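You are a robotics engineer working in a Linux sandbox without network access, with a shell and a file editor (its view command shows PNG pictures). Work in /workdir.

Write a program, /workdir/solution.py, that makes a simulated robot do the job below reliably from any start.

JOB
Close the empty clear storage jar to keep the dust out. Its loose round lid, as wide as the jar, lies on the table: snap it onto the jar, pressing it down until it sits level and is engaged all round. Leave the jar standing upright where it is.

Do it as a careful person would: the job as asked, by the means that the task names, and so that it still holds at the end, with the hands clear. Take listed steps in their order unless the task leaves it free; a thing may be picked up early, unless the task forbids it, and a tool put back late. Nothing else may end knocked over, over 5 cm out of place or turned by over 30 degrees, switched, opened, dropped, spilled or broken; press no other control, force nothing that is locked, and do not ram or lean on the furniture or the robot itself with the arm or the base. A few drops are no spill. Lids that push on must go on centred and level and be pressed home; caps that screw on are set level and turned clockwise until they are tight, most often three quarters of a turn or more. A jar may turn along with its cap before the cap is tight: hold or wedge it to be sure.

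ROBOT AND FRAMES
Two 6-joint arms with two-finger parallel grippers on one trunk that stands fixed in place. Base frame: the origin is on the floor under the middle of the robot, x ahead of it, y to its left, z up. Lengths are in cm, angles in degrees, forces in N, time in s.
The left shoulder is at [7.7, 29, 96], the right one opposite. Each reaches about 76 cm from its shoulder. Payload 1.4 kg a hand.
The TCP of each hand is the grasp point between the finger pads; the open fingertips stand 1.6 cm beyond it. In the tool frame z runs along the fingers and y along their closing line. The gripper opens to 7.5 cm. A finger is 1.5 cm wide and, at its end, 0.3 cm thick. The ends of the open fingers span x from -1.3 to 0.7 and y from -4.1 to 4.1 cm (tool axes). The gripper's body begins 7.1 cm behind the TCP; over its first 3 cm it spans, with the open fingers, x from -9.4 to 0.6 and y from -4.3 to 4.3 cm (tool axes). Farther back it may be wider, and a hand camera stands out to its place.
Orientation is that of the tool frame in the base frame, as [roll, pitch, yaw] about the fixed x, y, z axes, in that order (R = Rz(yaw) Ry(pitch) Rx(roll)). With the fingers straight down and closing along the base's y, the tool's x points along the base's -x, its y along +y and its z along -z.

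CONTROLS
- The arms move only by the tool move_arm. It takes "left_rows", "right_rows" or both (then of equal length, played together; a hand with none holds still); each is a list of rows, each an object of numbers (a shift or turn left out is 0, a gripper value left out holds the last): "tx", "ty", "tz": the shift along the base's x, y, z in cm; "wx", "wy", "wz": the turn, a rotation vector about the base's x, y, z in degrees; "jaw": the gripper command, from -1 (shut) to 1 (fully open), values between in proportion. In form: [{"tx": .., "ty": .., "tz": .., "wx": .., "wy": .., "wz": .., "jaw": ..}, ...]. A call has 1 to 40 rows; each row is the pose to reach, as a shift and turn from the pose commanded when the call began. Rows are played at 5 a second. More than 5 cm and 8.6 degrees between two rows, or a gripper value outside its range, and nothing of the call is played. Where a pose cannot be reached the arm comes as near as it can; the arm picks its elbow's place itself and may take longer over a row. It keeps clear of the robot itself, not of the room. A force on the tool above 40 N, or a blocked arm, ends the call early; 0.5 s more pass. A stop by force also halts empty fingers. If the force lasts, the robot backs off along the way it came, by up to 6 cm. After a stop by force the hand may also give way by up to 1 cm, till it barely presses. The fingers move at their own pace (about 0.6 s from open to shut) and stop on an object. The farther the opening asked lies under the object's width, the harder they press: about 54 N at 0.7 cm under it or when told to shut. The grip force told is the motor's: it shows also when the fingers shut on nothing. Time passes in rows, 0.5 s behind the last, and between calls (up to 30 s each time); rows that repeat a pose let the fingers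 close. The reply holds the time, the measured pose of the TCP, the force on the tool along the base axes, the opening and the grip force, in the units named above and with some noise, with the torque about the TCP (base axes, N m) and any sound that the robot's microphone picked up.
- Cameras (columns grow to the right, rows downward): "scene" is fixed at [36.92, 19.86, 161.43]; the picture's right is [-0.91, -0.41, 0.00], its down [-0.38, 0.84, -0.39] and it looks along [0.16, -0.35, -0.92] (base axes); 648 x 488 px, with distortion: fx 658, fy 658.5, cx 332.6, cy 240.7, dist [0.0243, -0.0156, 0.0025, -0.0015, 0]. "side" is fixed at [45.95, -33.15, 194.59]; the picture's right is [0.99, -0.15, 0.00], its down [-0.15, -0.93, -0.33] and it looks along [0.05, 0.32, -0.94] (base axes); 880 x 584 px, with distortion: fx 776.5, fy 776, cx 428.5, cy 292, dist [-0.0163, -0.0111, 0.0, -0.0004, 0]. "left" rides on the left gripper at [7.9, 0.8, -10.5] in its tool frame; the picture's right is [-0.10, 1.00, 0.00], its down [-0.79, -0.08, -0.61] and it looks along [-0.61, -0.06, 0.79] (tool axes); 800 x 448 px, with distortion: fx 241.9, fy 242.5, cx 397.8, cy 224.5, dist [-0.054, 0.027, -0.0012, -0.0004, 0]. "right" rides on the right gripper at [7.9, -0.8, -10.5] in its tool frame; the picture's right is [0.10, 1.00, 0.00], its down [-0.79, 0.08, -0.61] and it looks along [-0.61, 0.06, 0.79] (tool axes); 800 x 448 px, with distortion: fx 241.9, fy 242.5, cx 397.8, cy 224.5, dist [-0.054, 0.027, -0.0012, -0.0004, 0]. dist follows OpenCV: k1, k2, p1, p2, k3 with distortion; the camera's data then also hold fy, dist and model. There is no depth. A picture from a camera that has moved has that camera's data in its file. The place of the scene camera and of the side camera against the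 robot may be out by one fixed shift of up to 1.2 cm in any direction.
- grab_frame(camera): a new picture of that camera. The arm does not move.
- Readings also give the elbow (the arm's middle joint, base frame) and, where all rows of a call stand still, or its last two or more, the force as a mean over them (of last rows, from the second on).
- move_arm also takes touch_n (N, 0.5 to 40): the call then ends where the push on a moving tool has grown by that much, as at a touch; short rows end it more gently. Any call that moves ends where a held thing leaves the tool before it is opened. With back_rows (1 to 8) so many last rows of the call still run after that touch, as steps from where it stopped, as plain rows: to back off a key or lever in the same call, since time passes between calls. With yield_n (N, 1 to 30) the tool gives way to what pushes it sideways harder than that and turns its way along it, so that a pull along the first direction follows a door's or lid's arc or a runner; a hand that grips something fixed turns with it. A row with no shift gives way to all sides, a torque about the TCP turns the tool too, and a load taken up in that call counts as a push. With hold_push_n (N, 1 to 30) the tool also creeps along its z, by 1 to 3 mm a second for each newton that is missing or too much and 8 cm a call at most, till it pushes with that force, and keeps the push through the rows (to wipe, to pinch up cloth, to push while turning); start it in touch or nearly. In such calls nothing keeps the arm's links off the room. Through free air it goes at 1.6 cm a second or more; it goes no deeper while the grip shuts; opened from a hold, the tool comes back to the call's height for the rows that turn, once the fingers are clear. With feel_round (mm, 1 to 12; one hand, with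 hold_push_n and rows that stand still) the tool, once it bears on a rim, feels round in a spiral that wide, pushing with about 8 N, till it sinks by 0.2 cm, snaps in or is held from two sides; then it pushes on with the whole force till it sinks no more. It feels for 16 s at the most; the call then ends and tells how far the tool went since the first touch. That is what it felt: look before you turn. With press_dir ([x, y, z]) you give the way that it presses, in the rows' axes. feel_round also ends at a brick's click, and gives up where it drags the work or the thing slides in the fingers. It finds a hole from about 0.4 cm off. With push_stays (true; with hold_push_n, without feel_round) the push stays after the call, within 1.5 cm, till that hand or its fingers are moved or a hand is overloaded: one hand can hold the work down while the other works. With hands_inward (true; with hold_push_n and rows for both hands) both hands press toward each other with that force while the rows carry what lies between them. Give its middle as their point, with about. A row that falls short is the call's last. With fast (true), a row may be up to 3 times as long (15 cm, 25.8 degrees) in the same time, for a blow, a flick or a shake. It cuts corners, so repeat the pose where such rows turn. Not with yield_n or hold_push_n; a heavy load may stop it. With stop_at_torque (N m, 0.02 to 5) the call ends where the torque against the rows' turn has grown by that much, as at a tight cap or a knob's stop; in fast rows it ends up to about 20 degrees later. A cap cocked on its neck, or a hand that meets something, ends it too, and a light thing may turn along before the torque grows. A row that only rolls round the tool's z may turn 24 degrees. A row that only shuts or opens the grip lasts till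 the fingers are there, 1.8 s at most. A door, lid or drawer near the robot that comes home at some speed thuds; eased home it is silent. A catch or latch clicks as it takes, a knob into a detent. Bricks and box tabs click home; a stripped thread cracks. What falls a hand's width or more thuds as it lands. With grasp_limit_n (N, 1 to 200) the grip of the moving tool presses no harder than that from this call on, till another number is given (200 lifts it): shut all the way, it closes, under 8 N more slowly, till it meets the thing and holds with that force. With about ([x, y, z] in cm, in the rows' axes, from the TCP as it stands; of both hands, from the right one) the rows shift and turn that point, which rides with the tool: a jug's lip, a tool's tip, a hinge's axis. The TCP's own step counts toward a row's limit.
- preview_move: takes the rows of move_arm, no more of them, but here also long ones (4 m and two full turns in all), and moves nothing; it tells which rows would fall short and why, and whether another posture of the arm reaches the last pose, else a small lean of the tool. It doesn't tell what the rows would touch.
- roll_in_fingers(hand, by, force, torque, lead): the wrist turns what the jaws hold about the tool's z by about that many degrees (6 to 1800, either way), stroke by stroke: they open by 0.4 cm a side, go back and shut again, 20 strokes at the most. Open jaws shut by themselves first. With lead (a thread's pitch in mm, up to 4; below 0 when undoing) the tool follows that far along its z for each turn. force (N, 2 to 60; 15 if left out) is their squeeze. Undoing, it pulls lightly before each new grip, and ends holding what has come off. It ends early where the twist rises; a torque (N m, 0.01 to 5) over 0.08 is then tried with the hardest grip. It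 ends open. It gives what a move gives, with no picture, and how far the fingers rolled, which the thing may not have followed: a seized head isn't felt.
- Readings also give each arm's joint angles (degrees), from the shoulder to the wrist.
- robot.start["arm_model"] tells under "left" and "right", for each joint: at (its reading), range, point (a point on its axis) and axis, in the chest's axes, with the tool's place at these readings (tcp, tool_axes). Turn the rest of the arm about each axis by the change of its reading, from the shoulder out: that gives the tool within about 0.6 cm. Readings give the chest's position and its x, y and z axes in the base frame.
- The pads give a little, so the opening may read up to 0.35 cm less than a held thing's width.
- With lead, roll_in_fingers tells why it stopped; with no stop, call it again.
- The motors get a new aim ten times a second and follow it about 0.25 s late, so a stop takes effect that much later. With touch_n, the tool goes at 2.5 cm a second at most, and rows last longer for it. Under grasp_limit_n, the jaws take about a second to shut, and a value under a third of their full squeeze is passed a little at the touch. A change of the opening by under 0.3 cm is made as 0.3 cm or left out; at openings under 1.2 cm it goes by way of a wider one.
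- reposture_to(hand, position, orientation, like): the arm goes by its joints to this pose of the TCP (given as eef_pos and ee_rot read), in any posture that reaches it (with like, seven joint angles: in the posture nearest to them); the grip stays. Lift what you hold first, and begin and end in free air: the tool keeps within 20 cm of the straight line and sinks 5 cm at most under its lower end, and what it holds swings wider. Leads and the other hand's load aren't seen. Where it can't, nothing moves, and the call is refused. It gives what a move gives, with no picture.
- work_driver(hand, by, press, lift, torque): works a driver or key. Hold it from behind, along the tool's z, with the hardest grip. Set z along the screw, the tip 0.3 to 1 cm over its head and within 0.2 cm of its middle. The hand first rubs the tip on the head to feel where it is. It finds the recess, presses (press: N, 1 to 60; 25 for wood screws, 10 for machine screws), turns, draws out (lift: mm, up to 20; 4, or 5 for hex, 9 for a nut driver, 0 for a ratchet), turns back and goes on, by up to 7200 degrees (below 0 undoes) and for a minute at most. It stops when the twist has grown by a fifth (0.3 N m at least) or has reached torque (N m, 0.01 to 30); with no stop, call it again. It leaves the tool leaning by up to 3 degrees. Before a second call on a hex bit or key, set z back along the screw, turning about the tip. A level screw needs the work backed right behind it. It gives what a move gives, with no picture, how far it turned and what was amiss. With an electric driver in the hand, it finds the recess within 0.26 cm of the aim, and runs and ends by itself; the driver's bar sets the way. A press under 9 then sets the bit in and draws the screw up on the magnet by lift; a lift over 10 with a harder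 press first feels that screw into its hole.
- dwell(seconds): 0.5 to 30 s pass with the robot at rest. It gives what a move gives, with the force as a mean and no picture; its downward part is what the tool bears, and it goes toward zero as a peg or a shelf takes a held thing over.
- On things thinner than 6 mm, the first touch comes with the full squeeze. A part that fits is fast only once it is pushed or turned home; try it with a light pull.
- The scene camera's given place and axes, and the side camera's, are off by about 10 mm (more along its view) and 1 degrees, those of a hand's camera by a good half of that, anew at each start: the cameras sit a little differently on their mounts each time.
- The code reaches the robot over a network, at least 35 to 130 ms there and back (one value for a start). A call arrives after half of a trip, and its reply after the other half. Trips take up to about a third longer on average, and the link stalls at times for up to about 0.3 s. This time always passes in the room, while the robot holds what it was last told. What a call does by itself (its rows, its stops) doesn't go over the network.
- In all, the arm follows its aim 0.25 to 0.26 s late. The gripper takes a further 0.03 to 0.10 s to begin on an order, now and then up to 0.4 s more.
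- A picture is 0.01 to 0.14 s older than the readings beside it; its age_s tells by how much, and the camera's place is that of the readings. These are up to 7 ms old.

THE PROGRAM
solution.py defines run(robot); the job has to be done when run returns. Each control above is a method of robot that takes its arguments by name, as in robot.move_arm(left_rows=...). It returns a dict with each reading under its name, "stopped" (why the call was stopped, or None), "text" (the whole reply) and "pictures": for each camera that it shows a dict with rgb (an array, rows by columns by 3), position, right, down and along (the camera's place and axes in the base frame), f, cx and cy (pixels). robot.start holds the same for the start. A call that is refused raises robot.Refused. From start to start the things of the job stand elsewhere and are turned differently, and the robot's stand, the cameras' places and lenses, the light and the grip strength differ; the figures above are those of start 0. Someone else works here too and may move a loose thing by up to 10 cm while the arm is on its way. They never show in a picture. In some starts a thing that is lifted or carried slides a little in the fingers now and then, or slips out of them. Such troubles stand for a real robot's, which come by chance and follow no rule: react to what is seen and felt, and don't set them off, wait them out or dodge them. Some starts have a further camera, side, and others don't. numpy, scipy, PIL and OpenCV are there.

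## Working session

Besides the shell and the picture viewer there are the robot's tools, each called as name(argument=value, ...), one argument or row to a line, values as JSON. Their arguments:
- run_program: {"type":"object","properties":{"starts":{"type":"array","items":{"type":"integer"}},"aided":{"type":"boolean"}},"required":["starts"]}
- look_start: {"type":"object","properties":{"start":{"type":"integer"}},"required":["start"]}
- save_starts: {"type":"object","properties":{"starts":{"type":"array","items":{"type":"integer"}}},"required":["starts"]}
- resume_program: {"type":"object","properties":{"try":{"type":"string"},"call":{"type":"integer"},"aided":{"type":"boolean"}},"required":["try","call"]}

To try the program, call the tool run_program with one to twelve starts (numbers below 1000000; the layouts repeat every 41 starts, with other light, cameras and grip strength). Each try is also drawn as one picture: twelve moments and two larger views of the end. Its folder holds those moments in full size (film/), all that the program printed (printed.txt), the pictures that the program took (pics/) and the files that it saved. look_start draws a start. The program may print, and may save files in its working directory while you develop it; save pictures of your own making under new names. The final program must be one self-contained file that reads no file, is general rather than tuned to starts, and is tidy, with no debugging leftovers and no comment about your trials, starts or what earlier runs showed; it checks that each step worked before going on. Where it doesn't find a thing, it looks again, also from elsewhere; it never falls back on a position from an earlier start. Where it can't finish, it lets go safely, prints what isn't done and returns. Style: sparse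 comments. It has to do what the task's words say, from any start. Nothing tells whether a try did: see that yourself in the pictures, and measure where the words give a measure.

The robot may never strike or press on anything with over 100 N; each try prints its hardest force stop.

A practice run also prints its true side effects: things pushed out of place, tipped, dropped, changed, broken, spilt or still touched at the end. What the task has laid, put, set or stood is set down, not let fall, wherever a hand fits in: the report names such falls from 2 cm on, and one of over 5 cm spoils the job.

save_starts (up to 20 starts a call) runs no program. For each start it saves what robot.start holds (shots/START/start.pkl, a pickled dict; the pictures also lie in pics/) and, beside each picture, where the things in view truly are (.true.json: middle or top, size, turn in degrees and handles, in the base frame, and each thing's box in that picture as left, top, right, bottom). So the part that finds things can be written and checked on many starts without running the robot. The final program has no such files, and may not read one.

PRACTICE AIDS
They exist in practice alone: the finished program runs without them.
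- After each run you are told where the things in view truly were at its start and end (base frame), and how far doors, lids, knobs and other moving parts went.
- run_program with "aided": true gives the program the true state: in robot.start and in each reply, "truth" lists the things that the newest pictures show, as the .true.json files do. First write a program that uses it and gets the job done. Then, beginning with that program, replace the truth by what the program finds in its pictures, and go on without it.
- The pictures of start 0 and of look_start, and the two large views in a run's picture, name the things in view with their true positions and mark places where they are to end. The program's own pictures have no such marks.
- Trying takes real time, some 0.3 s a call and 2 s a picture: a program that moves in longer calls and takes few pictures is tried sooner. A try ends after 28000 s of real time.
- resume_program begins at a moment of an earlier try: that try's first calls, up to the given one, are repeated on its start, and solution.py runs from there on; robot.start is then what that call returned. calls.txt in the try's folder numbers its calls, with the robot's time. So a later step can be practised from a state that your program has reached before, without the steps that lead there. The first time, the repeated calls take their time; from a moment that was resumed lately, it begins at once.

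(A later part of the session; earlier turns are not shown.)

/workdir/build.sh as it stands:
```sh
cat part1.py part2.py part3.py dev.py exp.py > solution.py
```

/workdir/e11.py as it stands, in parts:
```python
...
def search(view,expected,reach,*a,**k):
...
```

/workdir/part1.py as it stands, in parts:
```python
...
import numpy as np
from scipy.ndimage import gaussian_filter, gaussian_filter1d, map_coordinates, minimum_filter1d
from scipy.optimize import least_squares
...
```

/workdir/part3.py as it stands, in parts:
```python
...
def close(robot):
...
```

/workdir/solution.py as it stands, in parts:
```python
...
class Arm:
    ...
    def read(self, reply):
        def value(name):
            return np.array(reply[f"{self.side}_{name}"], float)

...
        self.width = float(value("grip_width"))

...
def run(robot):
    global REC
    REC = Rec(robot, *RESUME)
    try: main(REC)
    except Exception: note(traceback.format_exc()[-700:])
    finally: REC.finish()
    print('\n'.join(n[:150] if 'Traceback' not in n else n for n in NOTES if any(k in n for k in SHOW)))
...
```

```bash
cd /workdir && cat part2.py dev.py exp.py
```

```text
# Per joint: the command offset that friction swallows (degrees) and the stiffness (N m/rad).
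SLACK = np.array([0.22, 0.95, 0.25, 0.25, 0.3, 0.22])
STIFFNESS = np.array([80, 80, 80, 10, 10, 10])
TIP = np.array([0.6, 0.0, 1.55])
OPEN_TIPS = TIP + [[0, -3.85, 0], [0, 3.85, 0]]
ELBOW_RESERVE = 0.8
MOUNT_SPREAD = np.array([0.5, 0.5, 1.2])


class Setback(Exception):
    """A step did not work out."""


def heading(yaw):
    return radial(np.radians(np.asarray(yaw, float)))


def pose(yaw, lean):
    """Fingers down, leaning forward by lean, toward yaw."""
    return turn([0, 0, yaw]) @ turn([0, -lean, 0]) @ np.diag([-1.0, 1, -1])


def swing(a, b):
    """The smallest turn that takes a to b."""
    return turn(unit(np.cross(a, b) + 1e-12) * angle(a, b))


class Arm:
    """One arm. self.at and self.R are its readings; self.p and self.tool, where the hand truly is, follow by self.skew."""

    def __init__(self, robot, side, sounds):
        self.robot, self.side, self.sounds = robot, side, sounds
        model, chest = robot.start["arm_model"][side], np.array(robot.start["chest position"])
        self.joints = [i for i, (low, high) in enumerate(model["range"]) if high > low]
        self.zero, self.range, axes, points = (np.array(model[k], float)[self.joints]
                                               for k in ("at", "range", "axis", "point"))
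        self.axes, self.points = unit(axes), points + chest
        self.zero_tcp = np.array(model["tcp"]) + chest
        self.zero_turn = Rot.from_matrix(np.array(model["tool_axes"]).T).as_matrix()
        self.base = self.points[0]
        self.span = np.linalg.norm(np.diff(self.points[1:4], axis=0), axis=1).sum()
        wrist = self.zero_turn.T @ (self.points[3] - self.zero_tcp)
        self.wrist = np.array([-np.hypot(*wrist[:2]), 0, wrist[2]])
        self.skew = np.eye(3)
        self.height_error = 0.0
        self.calibrated = False
        self.lid = None
        self.read(robot.start)
        self.commanded = self.at, self.R
        view = View(robot.start["pictures"][side])
        self.given_mount = self.mount = self.R.T @ (view.pos - self.at), self.R.T @ view.axes

    @property
    def offset(self):
        """The skew's pitch arises in the wrist, and so shifts the TCP."""
        return self.wrist - turn(turn_of(self.skew) * [0, 1, 0]) @ self.wrist

    @property
    def p(self):
        return self.at + self.R @ self.offset

    @property
    def tool(self):
        return self.R @ self.skew

    @property
    def grips_lid(self):
        return 6.4 < self.width < 7.3

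    def forward(self, q):
        steps = Rot.from_rotvec(self.axes * (q - self.zero)[:, None], degrees=True).as_matrix()
        R, shift, axes, points = np.eye(3), np.zeros(3), [], []
        for step, axis, point in zip(steps, self.axes, self.points):
            axes.append(R @ axis)
            points.append(R @ point + shift)
            shift, R = shift + R @ (point - step @ point), R @ step
        p = R @ self.zero_tcp + shift
        return p, R @ self.zero_turn, np.r_[np.radians(np.cross(axes, p - np.array(points))).T, np.array(axes).T]

    def inverse(self, p, R, q, least_elbow=15):
        weights = np.array([1, 1, 1, 0.3, 0.3, 0.3])
        low, high = self.range[:, 0] + 1, self.range[:, 1] - 1
        low[2] = least_elbow
        for _ in range(60):
            at, turned, J = self.forward(q)
            error, J = weights * np.r_[p - at, turn_of(R @ turned.T)], weights[:, None] * J
            step = np.linalg.solve(J.T @ J + 1e-4 * np.eye(6), J.T @ error)
            if q[2] + step[2] < low[2]:
                J[:, 2] = 0
                step = np.linalg.solve(J.T @ J + 1e-4 * np.eye(6), J.T @ error)
                step[2] = low[2] - q[2]
            q = np.clip(q + step * min(1, 15 / (np.abs(step).max() + 1e-9)), low, high)
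            if np.abs(step).max() < 1e-3:
                break
        return q

    def yaw_to(self, p):
        return np.degrees(np.arctan2(p[1] - self.base[1], p[0] - self.base[0]))

    def least_lean(self, p, aside=0.0):
        """The lean it takes to reach p with the hand turned aside by that angle; inf if none does."""
        leans = np.arange(0, 80, 0.5)
        turns = Rot.from_euler("yz", np.c_[-leans, 0 * leans + aside], degrees=True).as_matrix()
        wrists = turns @ pose(0, 0) @ self.skew.T @ (self.wrist - self.offset) + [apart(p, self.base), 0, p[2]]
        out = np.hypot(wrists[:, 0], wrists[:, 1]) - apart(self.points[1], self.base)
        fits = np.hypot(out, wrists[:, 2] - self.points[1, 2]) < self.span - ELBOW_RESERVE
        return leans[fits.argmax()] if fits.any() else np.inf

    def reaching(self, p, yaw, lean):
        return pose(yaw, max(lean, min(78, self.least_lean(p, yaw - self.yaw_to(p)))))

    def read(self, reply):
        def value(name):
            return np.array(reply[f"{self.side}_{name}"], float)

        self.at, self.R = value("eef_pos"), Rot.from_euler("xyz", value("ee_rot"), degrees=True).as_matrix()
        self.q = self.inverse(self.at, self.R, value("joint angles")[self.joints])
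        self.width = float(value("grip_width"))

    def listen(self, reply):
        self.sounds.extend(re.findall("snap|pop", str(reply.get("heard"))))

    def play(self, postures, jaw=None, **options):
        rows = []
        for q in postures:
            p, R, _ = self.forward(q)
            change = np.r_[p - self.commanded[0], turn_of(R @ self.commanded[1].T)]
            rows.append(dict(zip(("tx", "ty", "tz", "wx", "wy", "wz"), map(float, change))))
            if jaw is not None:
                rows[-1]["jaw"] = jaw
        reply = self.robot.move_arm(**{self.side + "_rows": rows}, **options)
        self.read(reply)
        self.listen(reply)
        self.commanded = (self.at, self.R) if reply["stopped"] else (p, R)
        if reply["stopped"]:
            raise Setback(f"the {self.side} arm was stopped ({reply['stopped']})")

    def move(self, p, orientation, step=3.0, jaw=None):
        """A straight move, each joint led by its slack. It is eased in and out, or the soft arm would swing."""
        R = orientation @ self.skew.T
        shift, twist = p - R @ self.offset - self.at, turn_of(R @ self.R.T)
        path = [self.q]
        for t in np.arange(1, 21) / 20:
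            path.append(self.inverse(self.at + shift * t, turn(twist * t) @ self.R, path[-1], least_elbow=31))
        changes = np.diff(path, axis=0)
        progress = np.r_[0, np.cumsum(np.abs(changes).max(1) + 1e-6)]
        count = int(np.clip(max(1.5 * np.linalg.norm(shift) / step, 2 + progress[-1] / 1.6), 2, 36))
        phase = 2 * np.pi * np.arange(1, count + 1) / count
        at = np.interp((phase - np.sin(phase)) / (2 * np.pi) * progress[-1], progress, np.arange(21))
        piece = np.minimum(at.astype(int), 19)
        postures = np.array(path)[piece] + changes[piece] * (at - piece)[:, None]
        led = postures + SLACK * np.clip(20 * changes[piece] / 0.15, -1, 1)
        self.play([*led, led[-1], *[path[-1]] * (3 if count > 10 else 1)], jaw)

    def settle(self, p, orientation, tolerance=0.1, tries=3):
        weights = np.array([1, 1, 1, 0.05, 0.05, 0.05])
        damping = np.diag([0.02, 0.12, 0.02, 0.02, 0.02, 0.02]) ** 2
        for _ in range(tries):
            error = np.r_[p - self.p, turn_of(orientation @ self.tool.T)]
            if np.linalg.norm(error[:3]) < tolerance and np.linalg.norm(error[3:]) < 1.5:
                return
            J = weights[:, None] * self.forward(self.q)[2]
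            step = np.linalg.solve(J.T @ J + damping, J.T @ (weights * error))
            led = self.q + step + SLACK * np.clip(step / 0.12, -1, 1)
            self.play([led, led, self.q + step])

    def bearing(self, force):
        """The joint offsets that make the shut fingertips push straight down with this force."""
        J = self.forward(self.q)[2]
        lever = np.degrees(J[:3]) + np.cross(J[3:].T, self.tool @ TIP).T
        return np.degrees(-force * lever[2] / 100 / STIFFNESS)

    def grip(self, jaw, force=None):
        self.play([self.q] * (6 if force else 4), jaw, **({"grasp_limit_n": force} if force else {}))

    def look(self):
        reply = self.robot.grab_frame(camera=self.side)
        self.listen(reply)
        view = View(reply["pictures"][self.side])
        self.R = view.axes @ self.given_mount[1].T
        self.at = view.pos - self.R @ self.given_mount[0]
        self.q = self.inverse(self.at, self.R, self.q)
        return self.place_camera(view)

    def place_camera(self, view):
        view.pos, view.axes = self.p + self.tool @ self.mount[0], self.tool @ self.mount[1]
        return view

    def calibrate(self, view):
        """Finds how the camera sits on the hand from where it sees the open fingertips."""
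        place, axes = view.pos, view.axes = self.given_mount
        tips = fingertips(view, view.project(OPEN_TIPS))

        def errors(x):
            view.pos, view.axes = place + axes @ (x[:3] * MOUNT_SPREAD), turn(0.6 * x[3:]) @ axes
            return np.r_[(view.project(OPEN_TIPS) - tips).ravel() / 0.4, x]

        self.calibrated = np.linalg.norm(errors(least_squares(errors, np.zeros(6)).x)) < 4.5
        note('calibrate', self.side, (view.pos - place) @ axes, np.linalg.norm(errors(least_squares(errors, np.zeros(6)).x)))
        if self.calibrated:
            self.mount = view.pos, view.axes
        self.place_camera(view)

    def correct(self, correction, point):
        """Takes the hand as turned by correction; returns where a point that it saw then lies."""
        seen = self.tool.T @ (point - self.p)
        self.skew = self.R.T @ correction @ self.tool
        return self.p + self.tool @ seen


import pickle, traceback
np.set_printoptions(precision=2, suppress=True, linewidth=200)
NOTES = []
def note(*a):
    NOTES.append(f'[{len(REC.log)}] ' + ' '.join(f'{x:.2f}' if isinstance(x, float) else str(x) for x in a))
class Rec:
    """Records calls; replays the first `upto` of an earlier try."""
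    def __init__(s, robot, old=None, upto=0):
        s.robot, s.log, s.old, s.upto, s.truth = robot, [], None, upto, {}
        s.Refused = getattr(robot, 'Refused', Exception)
        if old: s.start, s.old = pickle.load(open(f'/workdir/runs/{old}/log.pkl', 'rb'))
        else: s.start = robot.start
    def __getattr__(s, name):
        def call(**kw):
            if len(s.log) < s.upto:
                e = s.old[len(s.log)]; assert e[0] == name, (len(s.log), e[0], name); r = e[2]
            else: r = getattr(s.robot, name)(**kw)
            s.log.append((name, kw, r))
            if r.get('heard'): note('HEARD', r['heard'])
            if r.get('stopped'): note('STOPPED', r['stopped'])
            if name == 'grab_frame':
                s.truth = {{'glass storage jar': 'jar'}.get(t['name'], t['name']): t for t in r.get('truth', [])}
            return r
        return call
    def finish(s):
        pickle.dump((s.start, s.log), open('log.pkl', 'wb'))
        open('notes.txt', 'w').write('\n'.join(NOTES) + '\n')
def check(job, arm, rim):
    t = REC.truth
    if 'jar' in t and 'lid' in t and arm.lid:
        mine = arm.p + arm.tool @ (arm.lid[0] - 0.89 * arm.lid[1]) - rim
        true = np.array(t['lid']['centre']) - t['jar']['centre'] - 5.75 * UP
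        note('   check err', turn([0, 0, -arm.yaw_to(rim)]) @ (mine - true), 'tilt', angle(arm.tool @ arm.lid[1], UP), t['lid']['tilt'], 'lean', yaw_and_lean(arm.tool)[1])
def tell(tag=''):
    t = REC.truth
    if 'jar' in t and 'lid' in t: note('   T', tag, 'lid-rim', np.array(t['lid']['centre']) - t['jar']['centre'] - 5.75 * UP, 'tilt', t['lid']['tilt'], 'jar', t['jar']['centre'], t['jar']['tilt'])
def state(arm, tag):
    if REC.truth: arm.look(); tell(tag)
def run(robot):
    global REC
    REC = Rec(robot, *RESUME)
    try: main(REC)
    except Exception: note(traceback.format_exc()[-700:])
    finally: REC.finish()
    print('\n'.join(n[:150] if 'Traceback' not in n else n for n in NOTES if any(k in n for k in SHOW)))
def true_rim(J, arm):
    v = arm.look(); J.see_held_lid(arm, v); t = REC.truth
    return arm.p + arm.tool @ (arm.lid[0] - 0.89 * arm.lid[1]) - (np.array(t['lid']['centre']) - t['jar']['centre'] - 5.75 * UP)
RESUME = ()
SHOW = ('STOP', 'Traceback', 'inspect', 'SETBACK')
main = close
```

```bash
cd /workdir && cat part3.py
```

```text
RIM = TABLE + JAR_HEIGHT
SAFE_HEIGHT = RIM + 5.5
LID_TOP = TABLE + DISC + PLUG
SEATED_TOP = RIM + 1.1
MOST_LEAN = 50.0  # beyond it the hand's camera comes down to the table
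STROKE = (0.24, 0), (0.1, 0.7), (-0.1, 1.05)  # (ahead, dip): into the mouth, then back against its near wall
# Points on the open hand and the lid in it (tool frame).
HULL = np.concatenate([np.linspace(a, b, 6) * [1, side, 1] for side in (-1, 1) for a, b in (
    ([0.7, 4.1, 1.6], [2, 7, -5]), ([-1.3, 4.1, 1.6], [-3, 7, -5]), ([2, 7, -5], [3, 5, -14]),
    ([-3, 7, -5], [-9.4, 4.3, -7.1]), ([-9.4, 4.3, -7.1], [-9.4, 0, -7.1]), ([-9.4, 4.3, -7.1], [-8, 4.3, -22]),
    ([3, 5, -14], [0, 4.3, -24]), ([9.5, 2.5, -10], [3, 2.5, -12]), ([2, 0, 2], [2, 3.5, 0]),
    ([-2, 0, 4], [-2, 3.5, 2]))])


def hand_at(top, yaw, lean, below=1.15):
    """TCP that puts the fingertips just beyond the lid's middle and so far below its top."""
    return top + 0.35 * heading(yaw) - below * UP - pose(yaw, lean) @ TIP


def yaw_and_lean(orientation):
    side = orientation[:, 1]
    yaw = np.degrees(np.arctan2(-side[0], side[1]))
    return yaw, np.degrees(np.arctan2(orientation[:, 2] @ heading(yaw), -orientation[2, 2]))


def agreed(findings):
    """The mean of the findings that lie near the most certain one."""
    if not findings:
        return None
    best = max(findings, key=lambda finding: finding[0])[1]
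    return np.mean([place for _, place in findings if apart(place, best) < 6], 0)


class Job:
    def __init__(self, robot):
        self.robot, self.sounds = robot, []
        self.arms = [Arm(robot, side, self.sounds) for side in ("right", "left")]
        self.fixed = [name for name in ("side", "scene") if name in robot.start["pictures"]]
        self.lid = self.jar = None
        self.table_view = None
        self.closer = None
        self.on_jar = False
        self.presses = 0
        self.aim = np.zeros(3)

    # Finding the things and a way to them

    def survey(self, views):
        lids, jars = [], []
        for view in views:
            top, _, share = search_lid(view, WORKSPACE + (LID_TOP - TABLE) * UP, 45, tilt_spread=3)
            note('   lid', top, share)
            if share > 0.55:
                top = view.pos + (top - view.pos) * (view.pos[2] - LID_TOP) / (view.pos[2] - top[2])
                lids.append((share, top))
            foot, score = search_jar(view, WORKSPACE, (22, 36))
            note('   jar', foot, score)
            if score > 0.48:
                jars.append((score, foot))
        self.lid, self.jar = agreed(lids), agreed(jars)
        note('survey', self.lid, self.jar)
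        return bool(lids and jars)

    def find_things(self):
        if self.survey([View(self.robot.grab_frame(camera=name)["pictures"][name]) for name in self.fixed]):
            return
        for arm in self.arms:
            self.park(arm)
        views = [View(self.robot.grab_frame(camera=name)["pictures"][name]) for name in self.fixed]
        for arm in self.arms:
            if self.survey(views):
                return
            arm.move(np.array([44, 0.4 * arm.base[1], 99]), pose(0, 12), jaw=1)
            views.append(arm.look())
            self.park(arm)
        if not self.survey(views):
            raise Setback(f"the {'lid' if self.lid is None else 'jar'} is not found")

    def clearance(self, p, orientation):
        points = p + HULL @ orientation.T
        beside = np.maximum(apart(points, self.jar) - RADIUS, 0)
        return np.hypot(beside, np.maximum(points[:, 2] - RIM, 0)).min()

    def grasp_way(self, arm, top, lean, most=MOST_LEAN, least_room=1.2):
        """Best (merit, yaw, lean) for the hand at a lid on the table, or None."""
        best = None
        for aside in (0, 8, -8, 16, -16, 24, -24, 32, -32):
            yaw = arm.yaw_to(top) + aside
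            needed = max(lean, arm.least_lean(hand_at(top, yaw, 45) + 0.5 * heading(yaw), aside))
            if needed > most:
                continue
            p = hand_at(top, yaw, needed)
            room = min(self.clearance(p + h * (UP - 0.4 * heading(yaw)), pose(yaw, needed)) for h in (0, 3, 7))
            merit = min(room, 4) - 0.04 * abs(aside) - 0.1 * max(0, needed - 42)
            if room > least_room and (best is None or merit > best[0]):
                best = merit, yaw, needed
            if room > 4:
                break
        return best

    def free_spots(self):
        """Places for the lid on the bare table, as the hand camera showed it; a mere guess before it has."""
        spots = grid(np.array([self.lid[0] - 2, 0, LID_TOP]), (12, 20), 2.0)
        if self.table_view is None:
            return spots[spots[:, 0] > self.lid[0] - 5]
        view, top = self.table_view
        foot = top - (DISC + PLUG) * UP
        patch = grid(np.zeros(3), 6, 1.0)
        points = np.c_[spots[:, :2], 0 * spots[:, 2] + foot[2]][:, None] + patch[apart(patch, np.zeros(3)) < 5.8]
        uv = view.project(points)
        behind = foot + 2 * unit((foot - view.pos) * [1, 1, 0])
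        under_lid = np.minimum(apart(points, foot), apart(points, behind)) < RADIUS + 1.5
        return spots[((sample(open_table(view, foot), uv) > 0.5) & view.inside(uv) | under_lid).mean(1) > 0.97]

    def relay_spot(self, giver, taker):
        """Best (merit, spot, giver's lean) for leaving the lid to the other arm, or None."""
        best = None
        for spot in self.free_spots():
            take = self.grasp_way(taker, spot, self.carry_lean(taker))
            give = take and self.grasp_way(giver, spot, 36)
            if give:
                merit = min(take[0], give[0]) + 0.2 * (take[0] + give[0]) - 0.03 * apart(spot, self.lid)
                if best is None or merit > best[0]:
                    best = merit, spot, give[2]
        return best

    def jar_lean(self, arm, nearer=0.0):
        return min(85, arm.least_lean(self.jar + (JAR_HEIGHT + 2) * UP - nearer * heading(arm.yaw_to(self.jar))))

    def carry_lean(self, arm):
        return float(np.clip(self.jar_lean(arm) - 10, 36, 47))

    def other(self, arm):
        return self.arms[arm is self.arms[0]]

    def plan(self, ready):
        """The arm that picks the lid up, the one that closes the jar, and the spot and lean for passing it over."""
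        routes = []
        for closer in self.arms:
            if self.jar_lean(closer, nearer=2) > 74:
                continue
            giver, strain = self.other(closer), max(0, self.jar_lean(closer) - 46)
            direct = self.grasp_way(closer, self.lid, self.carry_lean(closer), MOST_LEAN + 4, least_room=0.6)
            if direct:
                awkward = max(0, direct[2] - MOST_LEAN) * abs(direct[1]) / 6 + 5 * max(0, 0.8 - direct[0])
                routes.append((strain + awkward, closer, closer, None))
            if (not direct or awkward) and self.grasp_way(giver, self.lid, 36, MOST_LEAN + 4, least_room=0.6):
                relay = self.relay_spot(giver, closer)
                if relay:
                    routes.append((strain + 7 - min(relay[0], 3), giver, closer, relay[1:]))
        note('routes', [(round(float(c), 1), g.side, a.side, r) for c, g, a, r in routes])
        if not routes and ready:
            raise Setback("no arm reaches both the lid and the jar")
        nearest = min(self.arms, key=lambda arm: apart(arm.base, self.lid))
        return min(routes, key=lambda route: route[0] - 4 * (route[1] is ready), default=(0, nearest, None, None))[1:]

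    # Moving about

    def above(self, arm, p, orientation):
        yaw, lean = yaw_and_lean(orientation)
        high = np.r_[p[:2], max(SAFE_HEIGHT + arm.height_error, p[2])] - 2.5 * heading(yaw)
        return high, arm.reaching(high, yaw, lean)

    def travel(self, arm, p, orientation):
        """Straight there, or over the top where the jar is in the way."""
        twist = turn_of(orientation @ arm.tool.T)
        room = [self.clearance(arm.p + t * (p - arm.p) - arm.height_error * UP, turn(t * twist) @ arm.tool)
                for t in np.linspace(0, 1, 25)]
        if min(room) < min(3, room[0] - 0.3, room[-1] - 0.3):
            for place, turned in ((arm.p, arm.tool), (p, orientation)):
                if place[2] < SAFE_HEIGHT + arm.height_error - 1:
                    arm.move(*self.above(arm, place, turned))
        arm.move(p, orientation)

    def park(self, arm):
        home = np.array([30, arm.base[1], 100.0])
        if apart(arm.p, home) > 8:
            arm.move(*self.above(arm, arm.p, arm.tool))
            arm.move(home, pose(0, 10))

    # The lid on the table

    def see_lid(self, arm, view, reach):
        """The lid as this hand sees it; lying flat, it also shows the hand which way is up."""
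        expected = self.lid + arm.height_error * UP
        top, normal, share = search_lid(view, expected, reach)
        if reach < 10:
            top, normal, share = max((top, normal, share), follow_lid(view, expected, UP), key=lambda fit: fit[2])
        note('see_lid', arm.side, top, normal, share)
        if share < 0.55 or angle(normal, UP) > 13:
            raise Setback("the lid is not seen lying flat where it was")
        top = arm.correct(swing(normal, UP), top)
        arm.place_camera(view)
        arm.height_error = top[2] - LID_TOP
        self.lid = np.r_[top[:2], LID_TOP]
        return top

    def look_over(self, arm, back, height, lean):
        """A picture from above and behind the lid, with the places of lid and jar brought up to date."""
        yaw = np.clip(arm.yaw_to(self.lid), -20, 20)
        p = np.r_[self.lid[:2], height] - back * heading(yaw)
        self.travel(arm, p, arm.reaching(p, yaw, lean))
        view = arm.look()
        if not arm.calibrated and lean < 30:
            arm.calibrate(view)
        top = self.see_lid(arm, view, 16)
        foot, score = search_jar(view, self.jar + arm.height_error * UP, 13)
        note('jar from lid', foot, score, self.jar, REC.truth.get('jar', {}).get('centre'), REC.truth.get('lid', {}).get('centre'))
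        if score > 0.5:
            self.jar = np.r_[foot[:2], TABLE]
        return view, top

    def pick(self, arm, lean):
        for back in (14, 11, 17, 8):
            _, top = self.look_over(arm, back, SAFE_HEIGHT, 22)
            if arm.calibrated:
                break
        else:
            raise Setback(f"the {arm.side} camera does not show the fingertips")
        for rise, reach in ((7, 5), (2.4, 2)):
            way = self.grasp_way(arm, self.lid, lean, MOST_LEAN + 6, least_room=0.3)
            if way is None:
                raise Setback("there is no way to the lid")
            _, yaw, needed = way
            p = hand_at(top, yaw, needed) + rise * (UP - 0.4 * heading(yaw))
            self.travel(arm, p, arm.reaching(p, yaw, needed))
            top = self.see_lid(arm, arm.look(), reach)
        p, orientation = hand_at(top, yaw, needed) + 1.5 * UP - 0.3 * heading(yaw), pose(yaw, needed)
        arm.move(p, orientation, step=1)
        arm.settle(p, orientation, tolerance=0.2, tries=1)
        top = self.see_lid(arm, arm.look(), 1)
        self.grasp(arm, top, UP, hand_at(top, yaw, needed), orientation)

    def grasp(self, arm, top, normal, p, orientation):
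        arm.move(p, orientation, step=0.6)
        arm.settle(p, orientation, tolerance=0.2, tries=2)
        note('at grasp', arm.p - p, 'lean', yaw_and_lean(orientation)[1], 'skew', turn_of(arm.skew))
        arm.grip(-1, force=25)
        note('width', arm.width)
        if not arm.grips_lid:
            raise Setback("the lid is not in the fingers")
        arm.lid, self.on_jar = (arm.tool.T @ (top - arm.p), arm.tool.T @ normal), False
        arm.move(arm.p + 3 * UP - heading(yaw_and_lean(orientation)[0]), arm.tool, step=1)
        self.see_held_lid(arm, arm.look())

    def see_held_lid(self, arm, view):
        top, normal, share = follow_lid(view, arm.p + arm.tool @ arm.lid[0], arm.tool @ arm.lid[1])
        if share < 0.7:
            top, normal, share = max((top, normal, share), follow_lid(view, top, normal),
                                     follow_lid(view, top + 0.5 * normal, normal), key=lambda fit: fit[2])
        note('held', arm.tool.T @ (top - arm.p), arm.tool.T @ normal, share)
        if share < 0.5 or not arm.grips_lid:
            raise Setback("the lid is not seen in the fingers")
        arm.lid = arm.tool.T @ (top - arm.p), arm.tool.T @ normal

    def hand_for_lid(self, arm, top, normal, yaw):
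        """The hand's pose that brings the held lid to top, facing along normal."""
        orientation = pose(yaw, 45)
        orientation = swing(orientation @ arm.lid[1], normal) @ orientation
        return top - orientation @ arm.lid[0], orientation

    def set_down(self, arm, spot):
        way = self.grasp_way(arm, spot, min(MOST_LEAN, yaw_and_lean(arm.tool)[1]), MOST_LEAN + 8, least_room=0)
        yaw, top = way[1] if way else arm.yaw_to(spot), spot + arm.height_error * UP
        p, orientation = self.hand_for_lid(arm, top, UP, yaw)
        self.travel(arm, p + 2.5 * UP, orientation)
        with contextlib.suppress(Setback):
            self.see_held_lid(arm, arm.look())
        p, orientation = self.hand_for_lid(arm, top, UP, yaw)
        arm.move(p, orientation, step=0.4)
        note('set down', arm.p - p)
        arm.play(arm.q + np.r_[np.linspace(0, 3, 8), 3, 3][:, None] * arm.bearing(1.0))
        note('set down', arm.p - p)
        if arm.p[2] < p[2] - 1.3:
            arm.move(p + 2.5 * UP, orientation, step=1)
            raise Setback("the table does not bear the lid there")
        arm.grip(1)
        arm.lid, self.lid = None, spot
        arm.move(p + 3 * UP - heading(yaw), orientation, step=1)

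    def fetch(self):
        """Ends with the lid in the hand that is to close the jar."""
        self.find_things()
        self.table_view = ready = None
        for _ in range(4):
            first, self.closer, relay = self.plan(ready)
            if first is ready:
                break
            self.park(self.other(first))
            self.table_view = self.look_over(first, 15, SAFE_HEIGHT + 6, 34)
            ready = first
        else:
            raise Setback("neither arm has a good way to the lid")
        if relay:
            self.pick(first, relay[1])
            self.set_down(first, relay[0])
            self.see_lid(first, first.look(), 3)
            self.park(first)
        self.pick(self.closer, self.carry_lean(self.closer))

    # The lid on the jar

    def tilted(self, arm, rim, tilt, ahead, dip):
        """The hand's pose with the lid's near edge low, its plug so far ahead of the mouth's near wall and dipped in.
        The tilt grows where the arm would not reach."""
        yaw = arm.yaw_to(rim)
        forward = heading(yaw)
        for slant in np.radians(np.arange(tilt, 32, 0.5)):
            normal = np.cos(slant) * UP - np.sin(slant) * forward
            uphill = np.sin(slant) * UP + np.cos(slant) * forward
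            lowest = rim + (ahead - PLUG_RADIUS) * forward - dip * UP
            p, orientation = self.hand_for_lid(arm, lowest + (DISC + PLUG) * normal + PLUG_RADIUS * uphill, normal, yaw)
            if arm.least_lean(p) <= yaw_and_lean(orientation)[1]:
                return p, orientation
        raise Setback("the jar is out of reach")

    def find_jar(self, arm, tilt):
        rim = self.jar + (JAR_HEIGHT + arm.height_error) * UP
        arm.move(*self.above(arm, arm.p, arm.tool))
        for ahead, aside in ((-13, 0), (-22, 0), (-16, 8), (-16, -8)):
            self.travel(arm, *self.tilted(arm, rim + aside * heading(arm.yaw_to(rim) + 90), tilt, ahead, -7))
            view = arm.look()
            self.see_held_lid(arm, view)
            foot, score = search_jar(view, rim - JAR_HEIGHT * UP, 13)
            found, length = fit_jar(view, foot + JAR_HEIGHT * UP, 1.0)
            note('find_jar', foot, score, found, length)
            if score > 0.45 and length > 2:
                self.jar = np.r_[found[:2], TABLE]
                return found
        raise Setback("the jar is not in sight")

    def see_jar(self, arm, rim, reach):
        view = arm.look()
        self.see_held_lid(arm, view)
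        found, length = fit_jar(view, rim, reach)
        note('see_jar', found, length)
        check(self, arm, found)
        return found, length

    def put_on(self, arm):
        lean = angle(arm.lid[1], -UP)
        far_rim, far_place = self.find_jar(arm, max(0, 47 - lean)), arm.p
        self.travel(arm, *self.tilted(arm, far_rim, max(0, 47 - lean), -3.5, -4.5))
        rim, length = self.see_jar(arm, far_rim, 1.5)
        if length < 2:
            raise Setback("the jar is no longer where it was")
        # If the jar seems to drift aside as the hand nears it, the hand heads elsewhere than thought.
        way = (arm.p - far_place) * [1, 1, 0]
        veer = np.degrees(np.cross(way, rim - far_rim)[2] / (way @ way))
        note('veer', veer)
        if abs(veer) < 9:
            rim = np.r_[arm.correct(turn(veer * UP), rim)[:2], rim[2]]
        tilt = np.clip(68 - lean, 7, 18)
        arm.move(*self.tilted(arm, rim + self.aim, tilt, 0.24, -1.6), step=1.5)
        found, length = self.see_jar(arm, rim, 0.8)
        if length > 1.5:
            rim = found
        arm.move(*self.tilted(arm, rim + self.aim, tilt, 0.24, -0.7), step=0.5)
        for _ in range(5):
            arm.settle(*self.tilted(arm, rim + self.aim, tilt, 0.24, -0.7))
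            found, length = self.see_jar(arm, rim, 0.6)
            if length < 0.8:
                raise Setback("the jar is no longer where it was")
            rim = rim + (found - rim) * min(1, length / 2)
            if apart(self.tilted(arm, rim + self.aim, tilt, 0.24, -0.7)[0], arm.p) < 0.15:
                break
        self.jar = np.r_[rim[:2], TABLE]
        self.sounds.clear()
        for ahead, dip in STROKE:
            arm.move(*self.tilted(arm, rim + self.aim, tilt, ahead, dip), step=0.3)
        state(arm, 'held')
        arm.grip(1)
        arm.lid, self.on_jar, self.presses = None, True, 0
        arm.move(arm.p + 2 * UP - heading(arm.yaw_to(rim)), arm.tool, step=0.7)

    def inspect(self, arm):
        """Top and normal of the lid on the jar."""
        expected = self.jar + (SEATED_TOP - TABLE + arm.height_error) * UP
        yaw = arm.yaw_to(expected)
        for rise, back, slack in ((4.5, 4.5, 1.0), (4.5, 5.5, 1.5), (8, 10, 3)):
            p = expected + rise * UP - back * heading(yaw)
            arm.move(p, arm.reaching(p, yaw, 38), step=1.5)
            view = arm.look()
            top, normal, share = max(follow_lid(view, expected, UP), search_lid(view, expected, 13), key=lambda fit: fit[2])
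            note('inspect', top - expected, np.degrees(normal[:2]), share); tell()
            if share > 0.55 and abs(top[2] - expected[2]) < slack:
                self.jar = np.r_[top[:2], TABLE]
                return top, normal
        self.on_jar = False
        raise Setback("the lid is not on the jar")

    def take_off(self, arm, top, normal):
        """Lifts a lid that lies askew. Its high side stood out over the rim, so the next aim lies the other way."""
        self.aim = np.clip(self.aim + 0.17 * unit(normal * [1, 1, 0]), -0.3, 0.3)
        arm.height_error = top[2] - SEATED_TOP - 0.02 * angle(normal, UP)
        yaw = arm.yaw_to(top)
        lean = max(40, arm.least_lean(hand_at(top, yaw, 55, 0.75) + 0.3 * heading(yaw)))
        arm.move(hand_at(top, yaw, lean, 0.75) + 2.5 * UP - 0.5 * heading(yaw), pose(yaw, lean), step=1, jaw=1)
        closer_look = follow_lid(arm.look(), top, normal)
        note('take off', closer_look[0] - top, closer_look[2], 'lean', lean)
        if closer_look[2] > 0.6:
            top, normal, _ = closer_look
        self.grasp(arm, top, normal, hand_at(top, yaw, lean, 0.75), pose(yaw, lean))

    def press(self, arm, top):
        """Shut fingertips on the lid's middle; the soft joints are wound up so that they push straight down."""
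        force = min(14 + 3 * self.presses, 20)
        self.presses += 1
        yaw = arm.yaw_to(top)
        orientation = arm.reaching(top + 3.5 * UP - 0.7 * heading(yaw), yaw, 40)
        p = top - orientation @ TIP
        arm.grip(-1, force=25)
        arm.move(p + 2 * UP, orientation, step=1)
        arm.move(p + 0.7 * UP, orientation, step=0.3)
        note('press', arm.p - p, force)
        forces = np.r_[np.linspace(0, 2, 8), np.linspace(3, force, 12), [force] * 4, np.linspace(force, 0, 10)]
        arm.play(arm.q + forces[:, None] * arm.bearing(1.0))
        arm.move(p + 2.5 * UP - heading(yaw), orientation, step=1)

    @property
    def snapped(self):
        return self.sounds[-1:] == ["snap"]

    def close_jar(self):
        """Goes on from wherever the lid is; returns when it has snapped in and sits level."""
        if not self.on_jar:
            if not (self.closer and self.closer.lid):
                self.fetch()
            self.put_on(self.closer)
        while True:
            top, normal = self.inspect(self.closer)
            tilt = angle(normal, UP)
            if self.presses and self.snapped and tilt < 4:
                return
            if tilt > (3 if self.presses else 6) and not self.snapped or tilt > 6:
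                self.take_off(self.closer, top, normal)
                raise Setback("the lid lay askew")
            if self.presses >= 3:
                raise Setback("the lid does not snap in")
            self.press(self.closer, top)

    def regroup(self, keep_lid):
        """After a setback: a held lid is kept or set down, and empty hands are drawn back."""
        for arm in self.arms:
            arm.play([arm.q] * 2)
            if arm.lid and not arm.grips_lid:
                arm.lid = None
                self.on_jar = arm is self.closer and apart(arm.p, self.jar) < RADIUS + 1
            if arm.lid and not (keep_lid and arm is self.closer):
                self.set_down(arm, self.lid)
            if not arm.lid:
                if arm.width > 1:
                    arm.grip(1)
                if self.on_jar and arm is self.closer:
                    arm.move(*self.above(arm, arm.p, arm.tool), step=1.5)
                else:
                    self.park(arm)
                arm.grip(1)


def close(robot):
    job = Job(robot)
    trouble, holding = None, 0
    for attempt in range(9):
        try:
            if attempt:
                holding = (holding + 1) % 3 if job.closer and job.closer.lid else 0
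                job.regroup(keep_lid=holding > 0)
            job.close_jar()
            trouble = None
            break
        except (Setback, robot.Refused) as setback:
            trouble = setback
            note('SETBACK', setback)
            print(f"Setback: {setback}.")
    for _ in range(3):
        with contextlib.suppress(Setback, robot.Refused):
            if trouble:
                job.on_jar = False
                job.regroup(keep_lid=False)
            for arm in job.arms:
                job.park(arm)
            break
    print(f"Not done: the jar is not closed, as {trouble}." if trouble else "The lid is snapped on and sits level.")
```

```bash
cd /workdir && sed -i 's/, map_coordinates, minimum_filter1d/, map_coordinates/' part1.py && sed -i 's/for rise, reach in ((7, 5), (2.4, 2)):/for rise, reach in ((7, 7), (2.4, 2)):/' part3.py && cat > strip.py <<'EOF'
import re, sys
src = ''.join(open(f'/workdir/part{i}.py').read() for i in (1, 2, 3))
out = []
for line in src.split('\n'):
    if re.match(r'\s*(note|check|state|tell)\(', line): continue
    out.append(line)
s = '\n'.join(out).replace('def close(robot):', 'def run(robot):')
assert not re.search(r'\b(note|check|state|tell)\(|REC|truth', s), re.findall(r'.*(?:\b(?:note|check|state|tell)\(|REC|truth).*', s)
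compile(s, 'solution.py', 'exec')
open(sys.argv[1] if len(sys.argv) > 1 else '/workdir/solution.py', 'w').write(s)
print(len(s.split('\n')), 'lines; longest', max(map(len, s.split('\n'))))
EOF
python3 strip.py /tmp/final.py; python3 -m pyflakes /tmp/final.py 2>&1 | head; sh build.sh; ls runs | tail -3
```

```text
1018 lines; longest 124
python3.13: No module named pyflakes
028_start74
028_start75
028_start80
```

run_program(
  starts=[1001,1002,1003,1004,1005,1006,1007,1008,1009,1010,1011,1012],
)

```text
start 1001: the program ran to its end; ended at 120 s after 49 calls; force stops 0; side effects: none; picture: runs/029_start1001/film.png
truly, at the start (base frame, cm): glass storage jar middle [69.1, -5.3, 79.7], turned 104.0 degrees
truly, at the end (base frame, cm): glass storage jar middle [69.1, -5.3, 79.7], turned 104.0 degrees
truly, parts that move: temperature dial turns from 0 (shut) to 270 (open) degrees: 0 at the start, 0 to 0 on the way, 0 at the end
The lid is snapped on and sits level.
[40] inspect [-0.05 -0.03  0.06] [0.26 0.29] 0.98
[47] inspect [ 0.    0.04 -0.02] [0.28 0.29] 0.99

start 1002: the program ran to its end; ended at 125 s after 49 calls; force stops 0; side effects: none; picture: runs/029_start1002/film.png
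truly, at the start (base frame, cm): glass storage jar middle [64.3, 28.9, 79.7], turned 128.0 degrees; lid middle [64.0, -5.0, 74.9], turned -90.0 degrees
truly, at the end (base frame, cm): glass storage jar middle [64.3, 28.9, 79.7], turned 128.0 degrees; lid middle [64.3, 28.9, 85.7], turned -58.0 degrees
truly, parts that move: temperature dial turns from 0 (shut) to 270 (open) degrees: 0 at the start, 0 to 0 on the way, 0 at the end; volume shaft turns from 0 (shut) to 300 (open) degrees: 0 at the start, 0 to 0 on the way, 0 at the end
The lid is snapped on and sits level.
[40] inspect [-0.01 -0.04 -0.25] [ 0.52 -0.59] 0.92
[47] inspect [-0.08  0.13 -0.33] [ 0.63 -0.41] 0.95

start 1003: the program ran to its end; ended at 122 s after 49 calls; force stops 0; side effects: none; picture: runs/029_start1003/film.png
truly, at the start (base frame, cm): glass storage jar middle [68.3, 15.5, 79.7], turned -67.0 degrees; lid middle [64.0, -5.0, 74.9], turned -90.0 degrees
truly, at the end (base frame, cm): glass storage jar middle [68.3, 15.5, 79.7], turned -67.0 degrees; lid middle [68.3, 15.5, 85.8], turned -71.0 degrees
truly, parts that move: meter range dial turns from 0 (shut) to 180 (open) degrees: 0 at the start, 0 to 0 on the way, 0 at the end
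The lid is snapped on and sits level.
[40] inspect [ 0.13 -0.1  -0.15] [-0.34 -0.53] 0.86
[47] inspect [-0.09 -0.03 -0.1 ] [-0.15 -0.53] 0.86

start 1004: the program ran to its end; ended at 173 s after 70 calls; force stops 0; side effects: none; picture: runs/029_start1004/film.png
truly, at the start (base frame, cm): glass storage jar middle [66.8, 10.9, 79.7], turned -18.0 degrees
truly, at the end (base frame, cm): glass storage jar middle [66.8, 10.9, 79.7], turned -18.0 degrees; lid middle [66.8, 10.9, 85.8], turned -71.0 degrees
truly, parts that move: temperature dial turns from 0 (shut) to 270 (open) degrees: 0 at the start, 0 to 0 on the way, 0 at the end
The lid is snapped on and sits level.
[61] inspect [-0.12 -0.12 -0.19] [ 0.27 -0.19] 0.92
[68] inspect [ 0.02  0.11 -0.14] [ 0.12 -0.09] 0.91

start 1005: the program ran to its end; ended at 170 s after 72 calls; force stops 0; side effects: none; picture: runs/029_start1005/film.png
truly, at the start (base frame, cm): glass storage jar middle [60.6, 15.8, 79.7], turned -34.0 degrees; lid middle [59.0, -15.0, 74.9], turned -90.0 degrees
truly, at the end (base frame, cm): glass storage jar middle [60.6, 15.8, 79.7], turned -34.0 degrees; lid middle [60.6, 15.8, 85.7], turned -58.0 degrees
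truly, parts that move: temperature dial turns from 0 (shut) to 270 (open) degrees: 0 at the start, 0 to 0 on the way, 0 at the end; volume shaft turns from 0 (shut) to 300 (open) degrees: 0 at the start, 0 to 0 on the way, 0 at the end
The lid is snapped on and sits level.
[63] inspect [ 0.02 -0.09 -0.09] [ 0.98 -0.03] 0.91
[70] inspect [-0.01  0.05 -0.24] [ 1.1  -0.24] 0.91

start 1006: the program ran to its end; ended at 115 s after 49 calls; force stops 0; side effects: none; picture: runs/029_start1006/film.png
truly, at the start (base frame, cm): glass storage jar middle [60.1, -0.3, 79.7], turned -143.0 degrees; lid middle [64.0, -10.0, 74.9], turned -90.0 degrees
truly, at the end (base frame, cm): glass storage jar middle [60.0, -0.1, 79.7], turned -143.0 degrees; lid middle [60.1, -0.1, 85.8], turned -117.0 degrees
truly, parts that move: temperature dial turns from 0 (shut) to 270 (open) degrees: 0 at the start, 0 to 0 on the way, 0 at the end
The lid is snapped on and sits level.
[40] inspect [ 0.1   0.09 -0.04] [1.03 0.36] 0.91
[47] inspect [ 0.02 -0.03 -0.07] [0.85 0.29] 0.91

start 1007: the program ran to its end; ended at 164 s after 69 calls; force stops 0; side effects: none; picture: runs/029_start1007/film.png
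truly, at the start (base frame, cm): glass storage jar middle [73.1, 3.9, 79.7], turned -106.0 degrees; lid middle [64.0, -15.0, 74.9], turned -90.0 degrees
truly, at the end (base frame, cm): glass storage jar middle [73.1, 3.9, 79.7], turned -106.0 degrees
truly, parts that move: temperature dial turns from 0 (shut) to 270 (open) degrees: 0 at the start, 0 to 0 on the way, 0 at the end; meter range dial turns from 0 (shut) to 180 (open) degrees: 0 at the start, 0 to 0 on the way, 0 at the end
The lid is snapped on and sits level.
[60] inspect [-0.11 -0.18 -0.02] [-0.41  0.7 ] 0.85
[67] inspect [ 0.1  -0.05 -0.12] [-0.53  0.66] 0.86

start 1008: the program ran to its end; ended at 107 s after 45 calls; force stops 0; side effects: none; picture: runs/029_start1008/film.png
truly, at the start (base frame, cm): glass storage jar middle [66.0, -5.3, 79.7], turned -109.0 degrees; lid middle [59.0, -15.0, 74.9], turned -90.0 degrees
truly, at the end (base frame, cm): glass storage jar middle [66.0, -5.3, 79.7], turned -109.0 degrees
truly, parts that move: temperature dial turns from 0 (shut) to 270 (open) degrees: 0 at the start, 0 to 0 on the way, 0 at the end; meter range dial turns from 0 (shut) to 180 (open) degrees: 0 at the start, 0 to 0 on the way, 0 at the end
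The lid is snapped on and sits level.
[36] inspect [-0.01 -0.15  0.14] [ 0.39 -0.35] 0.93
[43] inspect [0.13 0.03 0.12] [ 0.08 -0.58] 0.98

start 1009: the program ran to its end; ended at 171 s after 68 calls; force stops 0; side effects: none; picture: runs/029_start1009/film.png
truly, at the start (base frame, cm): glass storage jar middle [73.1, 20.4, 79.7], turned 0.0 degrees
truly, at the end (base frame, cm): glass storage jar middle [73.1, 20.4, 79.7], turned 0.0 degrees; lid middle [73.1, 20.4, 85.8], turned -60.0 degrees
truly, parts that move: temperature dial turns from 0 (shut) to 270 (open) degrees: 0 at the start, 0 to 0 on the way, 0 at the end
The lid is snapped on and sits level.
[59] inspect [ 0.4  -0.17 -0.04] [-0.04  0.16] 0.92
[66] inspect [0.02 0.02 0.02] [-0.24  0.05] 0.93

start 1010: the program ran to its end; ended at 187 s after 72 calls; force stops 0; side effects: none; picture: runs/029_start1010/film.png
truly, at the start (base frame, cm): glass storage jar middle [68.6, 7.6, 79.7], turned 154.0 degrees
truly, at the end (base frame, cm): glass storage jar middle [68.6, 7.6, 79.7], turned 154.0 degrees
truly, parts that move: temperature dial turns from 0 (shut) to 270 (open) degrees: 0 at the start, 0 to 0 on the way, 0 at the end; soldering station switch turns from 0 (shut) to 24 (open) degrees: -0 at the start, -0 to -0 on the way, -0 at the end
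The lid is snapped on and sits level.
[63] inspect [-0.23 -0.   -0.21] [ 0.13 -0.22] 0.88
[70] inspect [-0.04 -0.01 -0.34] [ 0.2  -0.15] 0.87

start 1011: the program ran to its end; ended at 175 s after 68 calls; force stops 0; side effects: none; picture: runs/029_start1011/film.png
truly, at the start (base frame, cm): glass storage jar middle [69.1, 16.0, 79.7], turned 111.0 degrees; lid middle [69.0, -10.0, 74.9], turned -90.0 degrees
truly, at the end (base frame, cm): glass storage jar middle [69.1, 16.0, 79.7], turned 111.0 degrees; lid middle [69.1, 16.0, 85.8], turned -67.0 degrees
truly, parts that move: volume shaft turns from 0 (shut) to 300 (open) degrees: 0 at the start, 0 to 0 on the way, 0 at the end
The lid is snapped on and sits level.
[59] inspect [ 0.08  0.05 -0.13] [ 0.02 -0.19] 0.92
[66] inspect [ 0.04 -0.11 -0.19] [-0.28 -0.11] 0.92

start 1012: the program ran to its end; ended at 183 s after 69 calls; force stops 0; side effects: none; picture: runs/029_start1012/film.png
truly, at the start (base frame, cm): glass storage jar middle [69.3, 24.6, 79.7], turned 83.0 degrees
truly, at the end (base frame, cm): glass storage jar middle [69.4, 24.6, 79.7], turned 83.0 degrees; lid middle [69.4, 24.6, 85.8], turned -59.0 degrees
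truly, parts that move: temperature dial turns from 0 (shut) to 270 (open) degrees: 0 at the start, 0 to 0 on the way, 0 at the end; volume shaft turns from 0 (shut) to 300 (open) degrees: 0 at the start, 0 to 0 on the way, 0 at the end
The lid is snapped on and sits level.
[60] inspect [ 0.23 -0.06 -0.27] [ 0.68 -0.36] 0.92
[67] inspect [ 0.09  0.   -0.28] [ 0.47 -0.28] 0.87
```

View /workdir/runs/029_start1010/film.png

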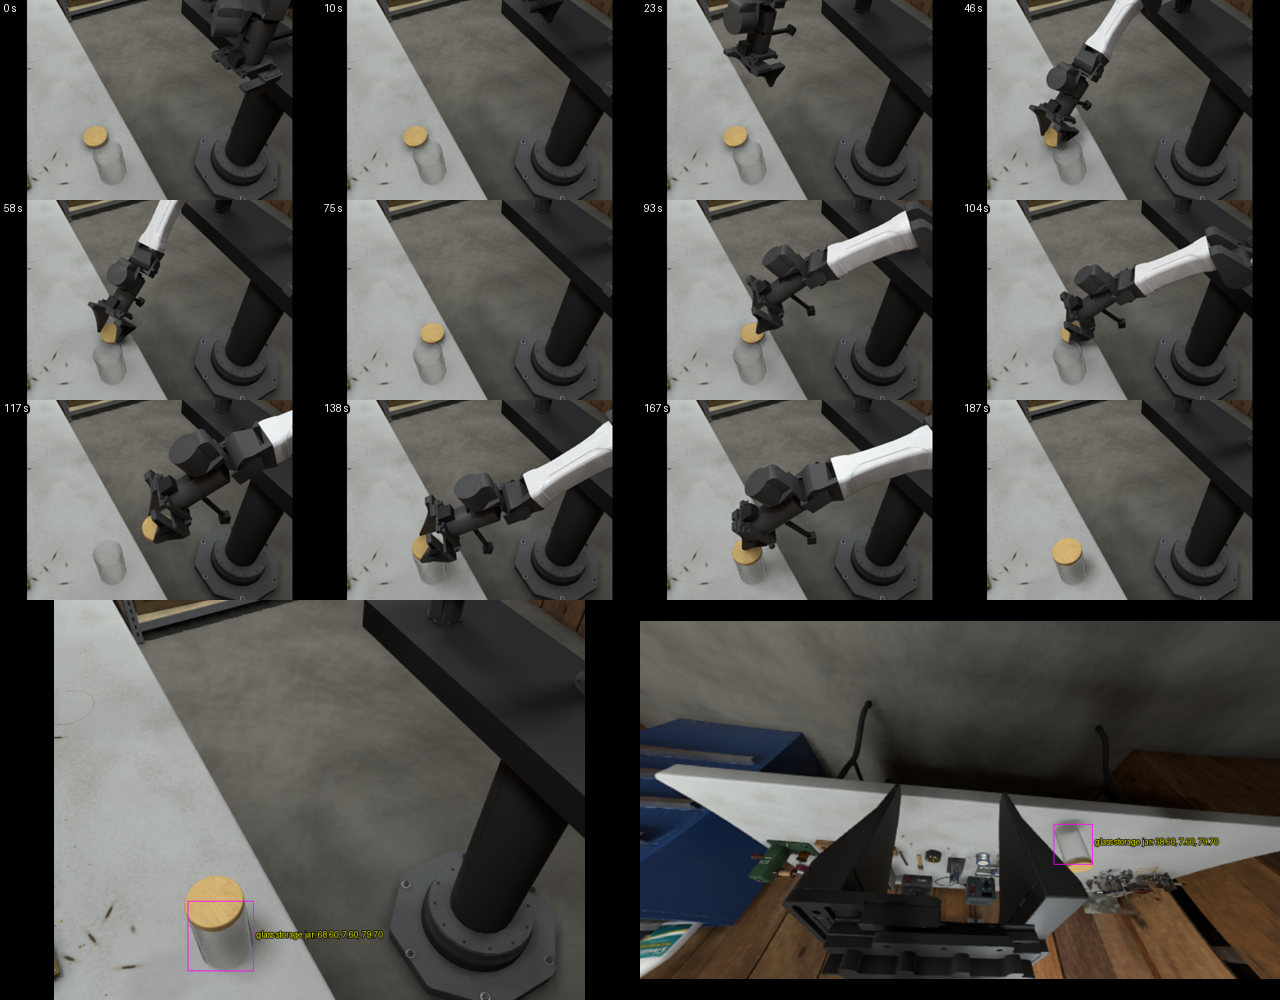

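```bash
cd /workdir && for d in runs/029_*; do echo $d $(grep -c HEARD $d/notes.txt) $(grep HEARD $d/notes.txt | cut -c1-60); grep -E "^\[[0-9]+\] held" $d/notes.txt | awk '{printf "%s ", $0; print ""}' | sed -E 's/ +/ /g' | cut -d']' -f2 | tr '\n' '|' | sed 's/held//g' | cut -c1-220; echo; done
```

```text
runs/029_start1001 1 [44] HEARD snap
  [-0.03 0.02 0.5 |  [0.2 0.01 0.46|  [0.23 0.02 0.48|  [0.24 0.02 0.48|  [0.24 0.02 0.48|  [0.22 0.02 0.5 |

runs/029_start1002 1 [44] HEARD snap
  [-0.29 -0.02 0.3 |  [-0.4 -0.02 0.33|  [-0.4 -0.02 0.35|  [-0.32 -0.01 0.33|  [-0.29 -0.01 0.29|

runs/029_start1003 1 [43] HEARD snap
  [-0.26 -0. 0.3 |  [-0.22 -0.04 0.35|  [-0.22 -0.04 0.37|  [ 0.29 -0.05 0.6 |  [ 0.27 -0.04 0.63|

runs/029_start1004 1 [65] HEARD snap
  [-0.25 0.06 0.31|  [-0.3 0.07 0.39|  [-0.09 -0.01 0.43|  [-0.02 -0.05 0.42|  [ 0.02 -0.06 0.35|  [ 0.06 -0.04 0.39|  [ 0.05 -0.03 0.42|

runs/029_start1005 1 [67] HEARD snap
  [0.05 0.03 0.44|  [0.07 0.04 0.42|  [ 0.3 -0.04 0.42|  [ 0.31 -0.08 0.36|  [ 0.35 -0.06 0.31|  [ 0.34 -0.03 0.32|  [ 0.33 -0.05 0.33|  [ 0.37 -0.05 0.27|

runs/029_start1006 1 [44] HEARD snap
  [0.07 0.04 0.43|  [0.5 0.01 0.5 |  [0.49 0.03 0.55|  [0.49 0.02 0.53|  [0.48 0.03 0.55|

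runs/029_start1007 1 [64] HEARD snap
  [0.18 0.02 0.44|  [0.2 0.01 0.4 |  [-0.13 0.02 0.46|  [-0.07 0.01 0.36|  [-0.09 -0.01 0.39|  [-0.07 -0. 0.36|  [-0.1 -0.03 0.41|

runs/029_start1008 1 [39] HEARD snap
  [0.16 0.02 0.27|  [ 0.14 -0. 0.27|  [0.14 0.01 0.26|  [0.16 0. 0.24|  [0.13 0. 0.29|

runs/029_start1009 1 [62] HEARD snap
  [-0. 0.05 0.45|  [0.03 0.05 0.41|  [ 0.09 -0.04 0.36|  [ 0.12 -0.03 0.29|  [ 0.13 -0.03 0.29|  [ 0.12 -0.05 0.3 |  [ 0.08 -0.06 0.37|

runs/029_start1010 1 [67] HEARD snap
  [-0.08 0.39 0.54|  [-0.09 0.37 0.56|  [ 0.43 0.16 -0.1 |  [-0.08 -0.12 0.47|  [ 0.08 -0.02 0.27|  [ 0.22 -0.02 0.09|  [ 0.34 -0.05 0.17|

runs/029_start1011 1 [63] HEARD snap
  [-0.14 0.03 0.34|  [-0.16 0.02 0.43|  [-0.09 -0.03 0.49|  [-0.04 -0.02 0.36|  [-0.04 -0.03 0.36|  [ 0.01 -0.03 0.31|  [ 0.06 -0.01 0.31|

runs/029_start1012 1 [63] HEARD snap
  [0.39 0.03 0.49|  [0.35 0.03 0.56|  [ 0.06 -0.04 0.54|  [ 0.11 -0.04 0.54|  [ 0.16 -0.04 0.43|  [ 0.14 -0.03 0.52|  [ 0.13 -0.04 0.5 |
```

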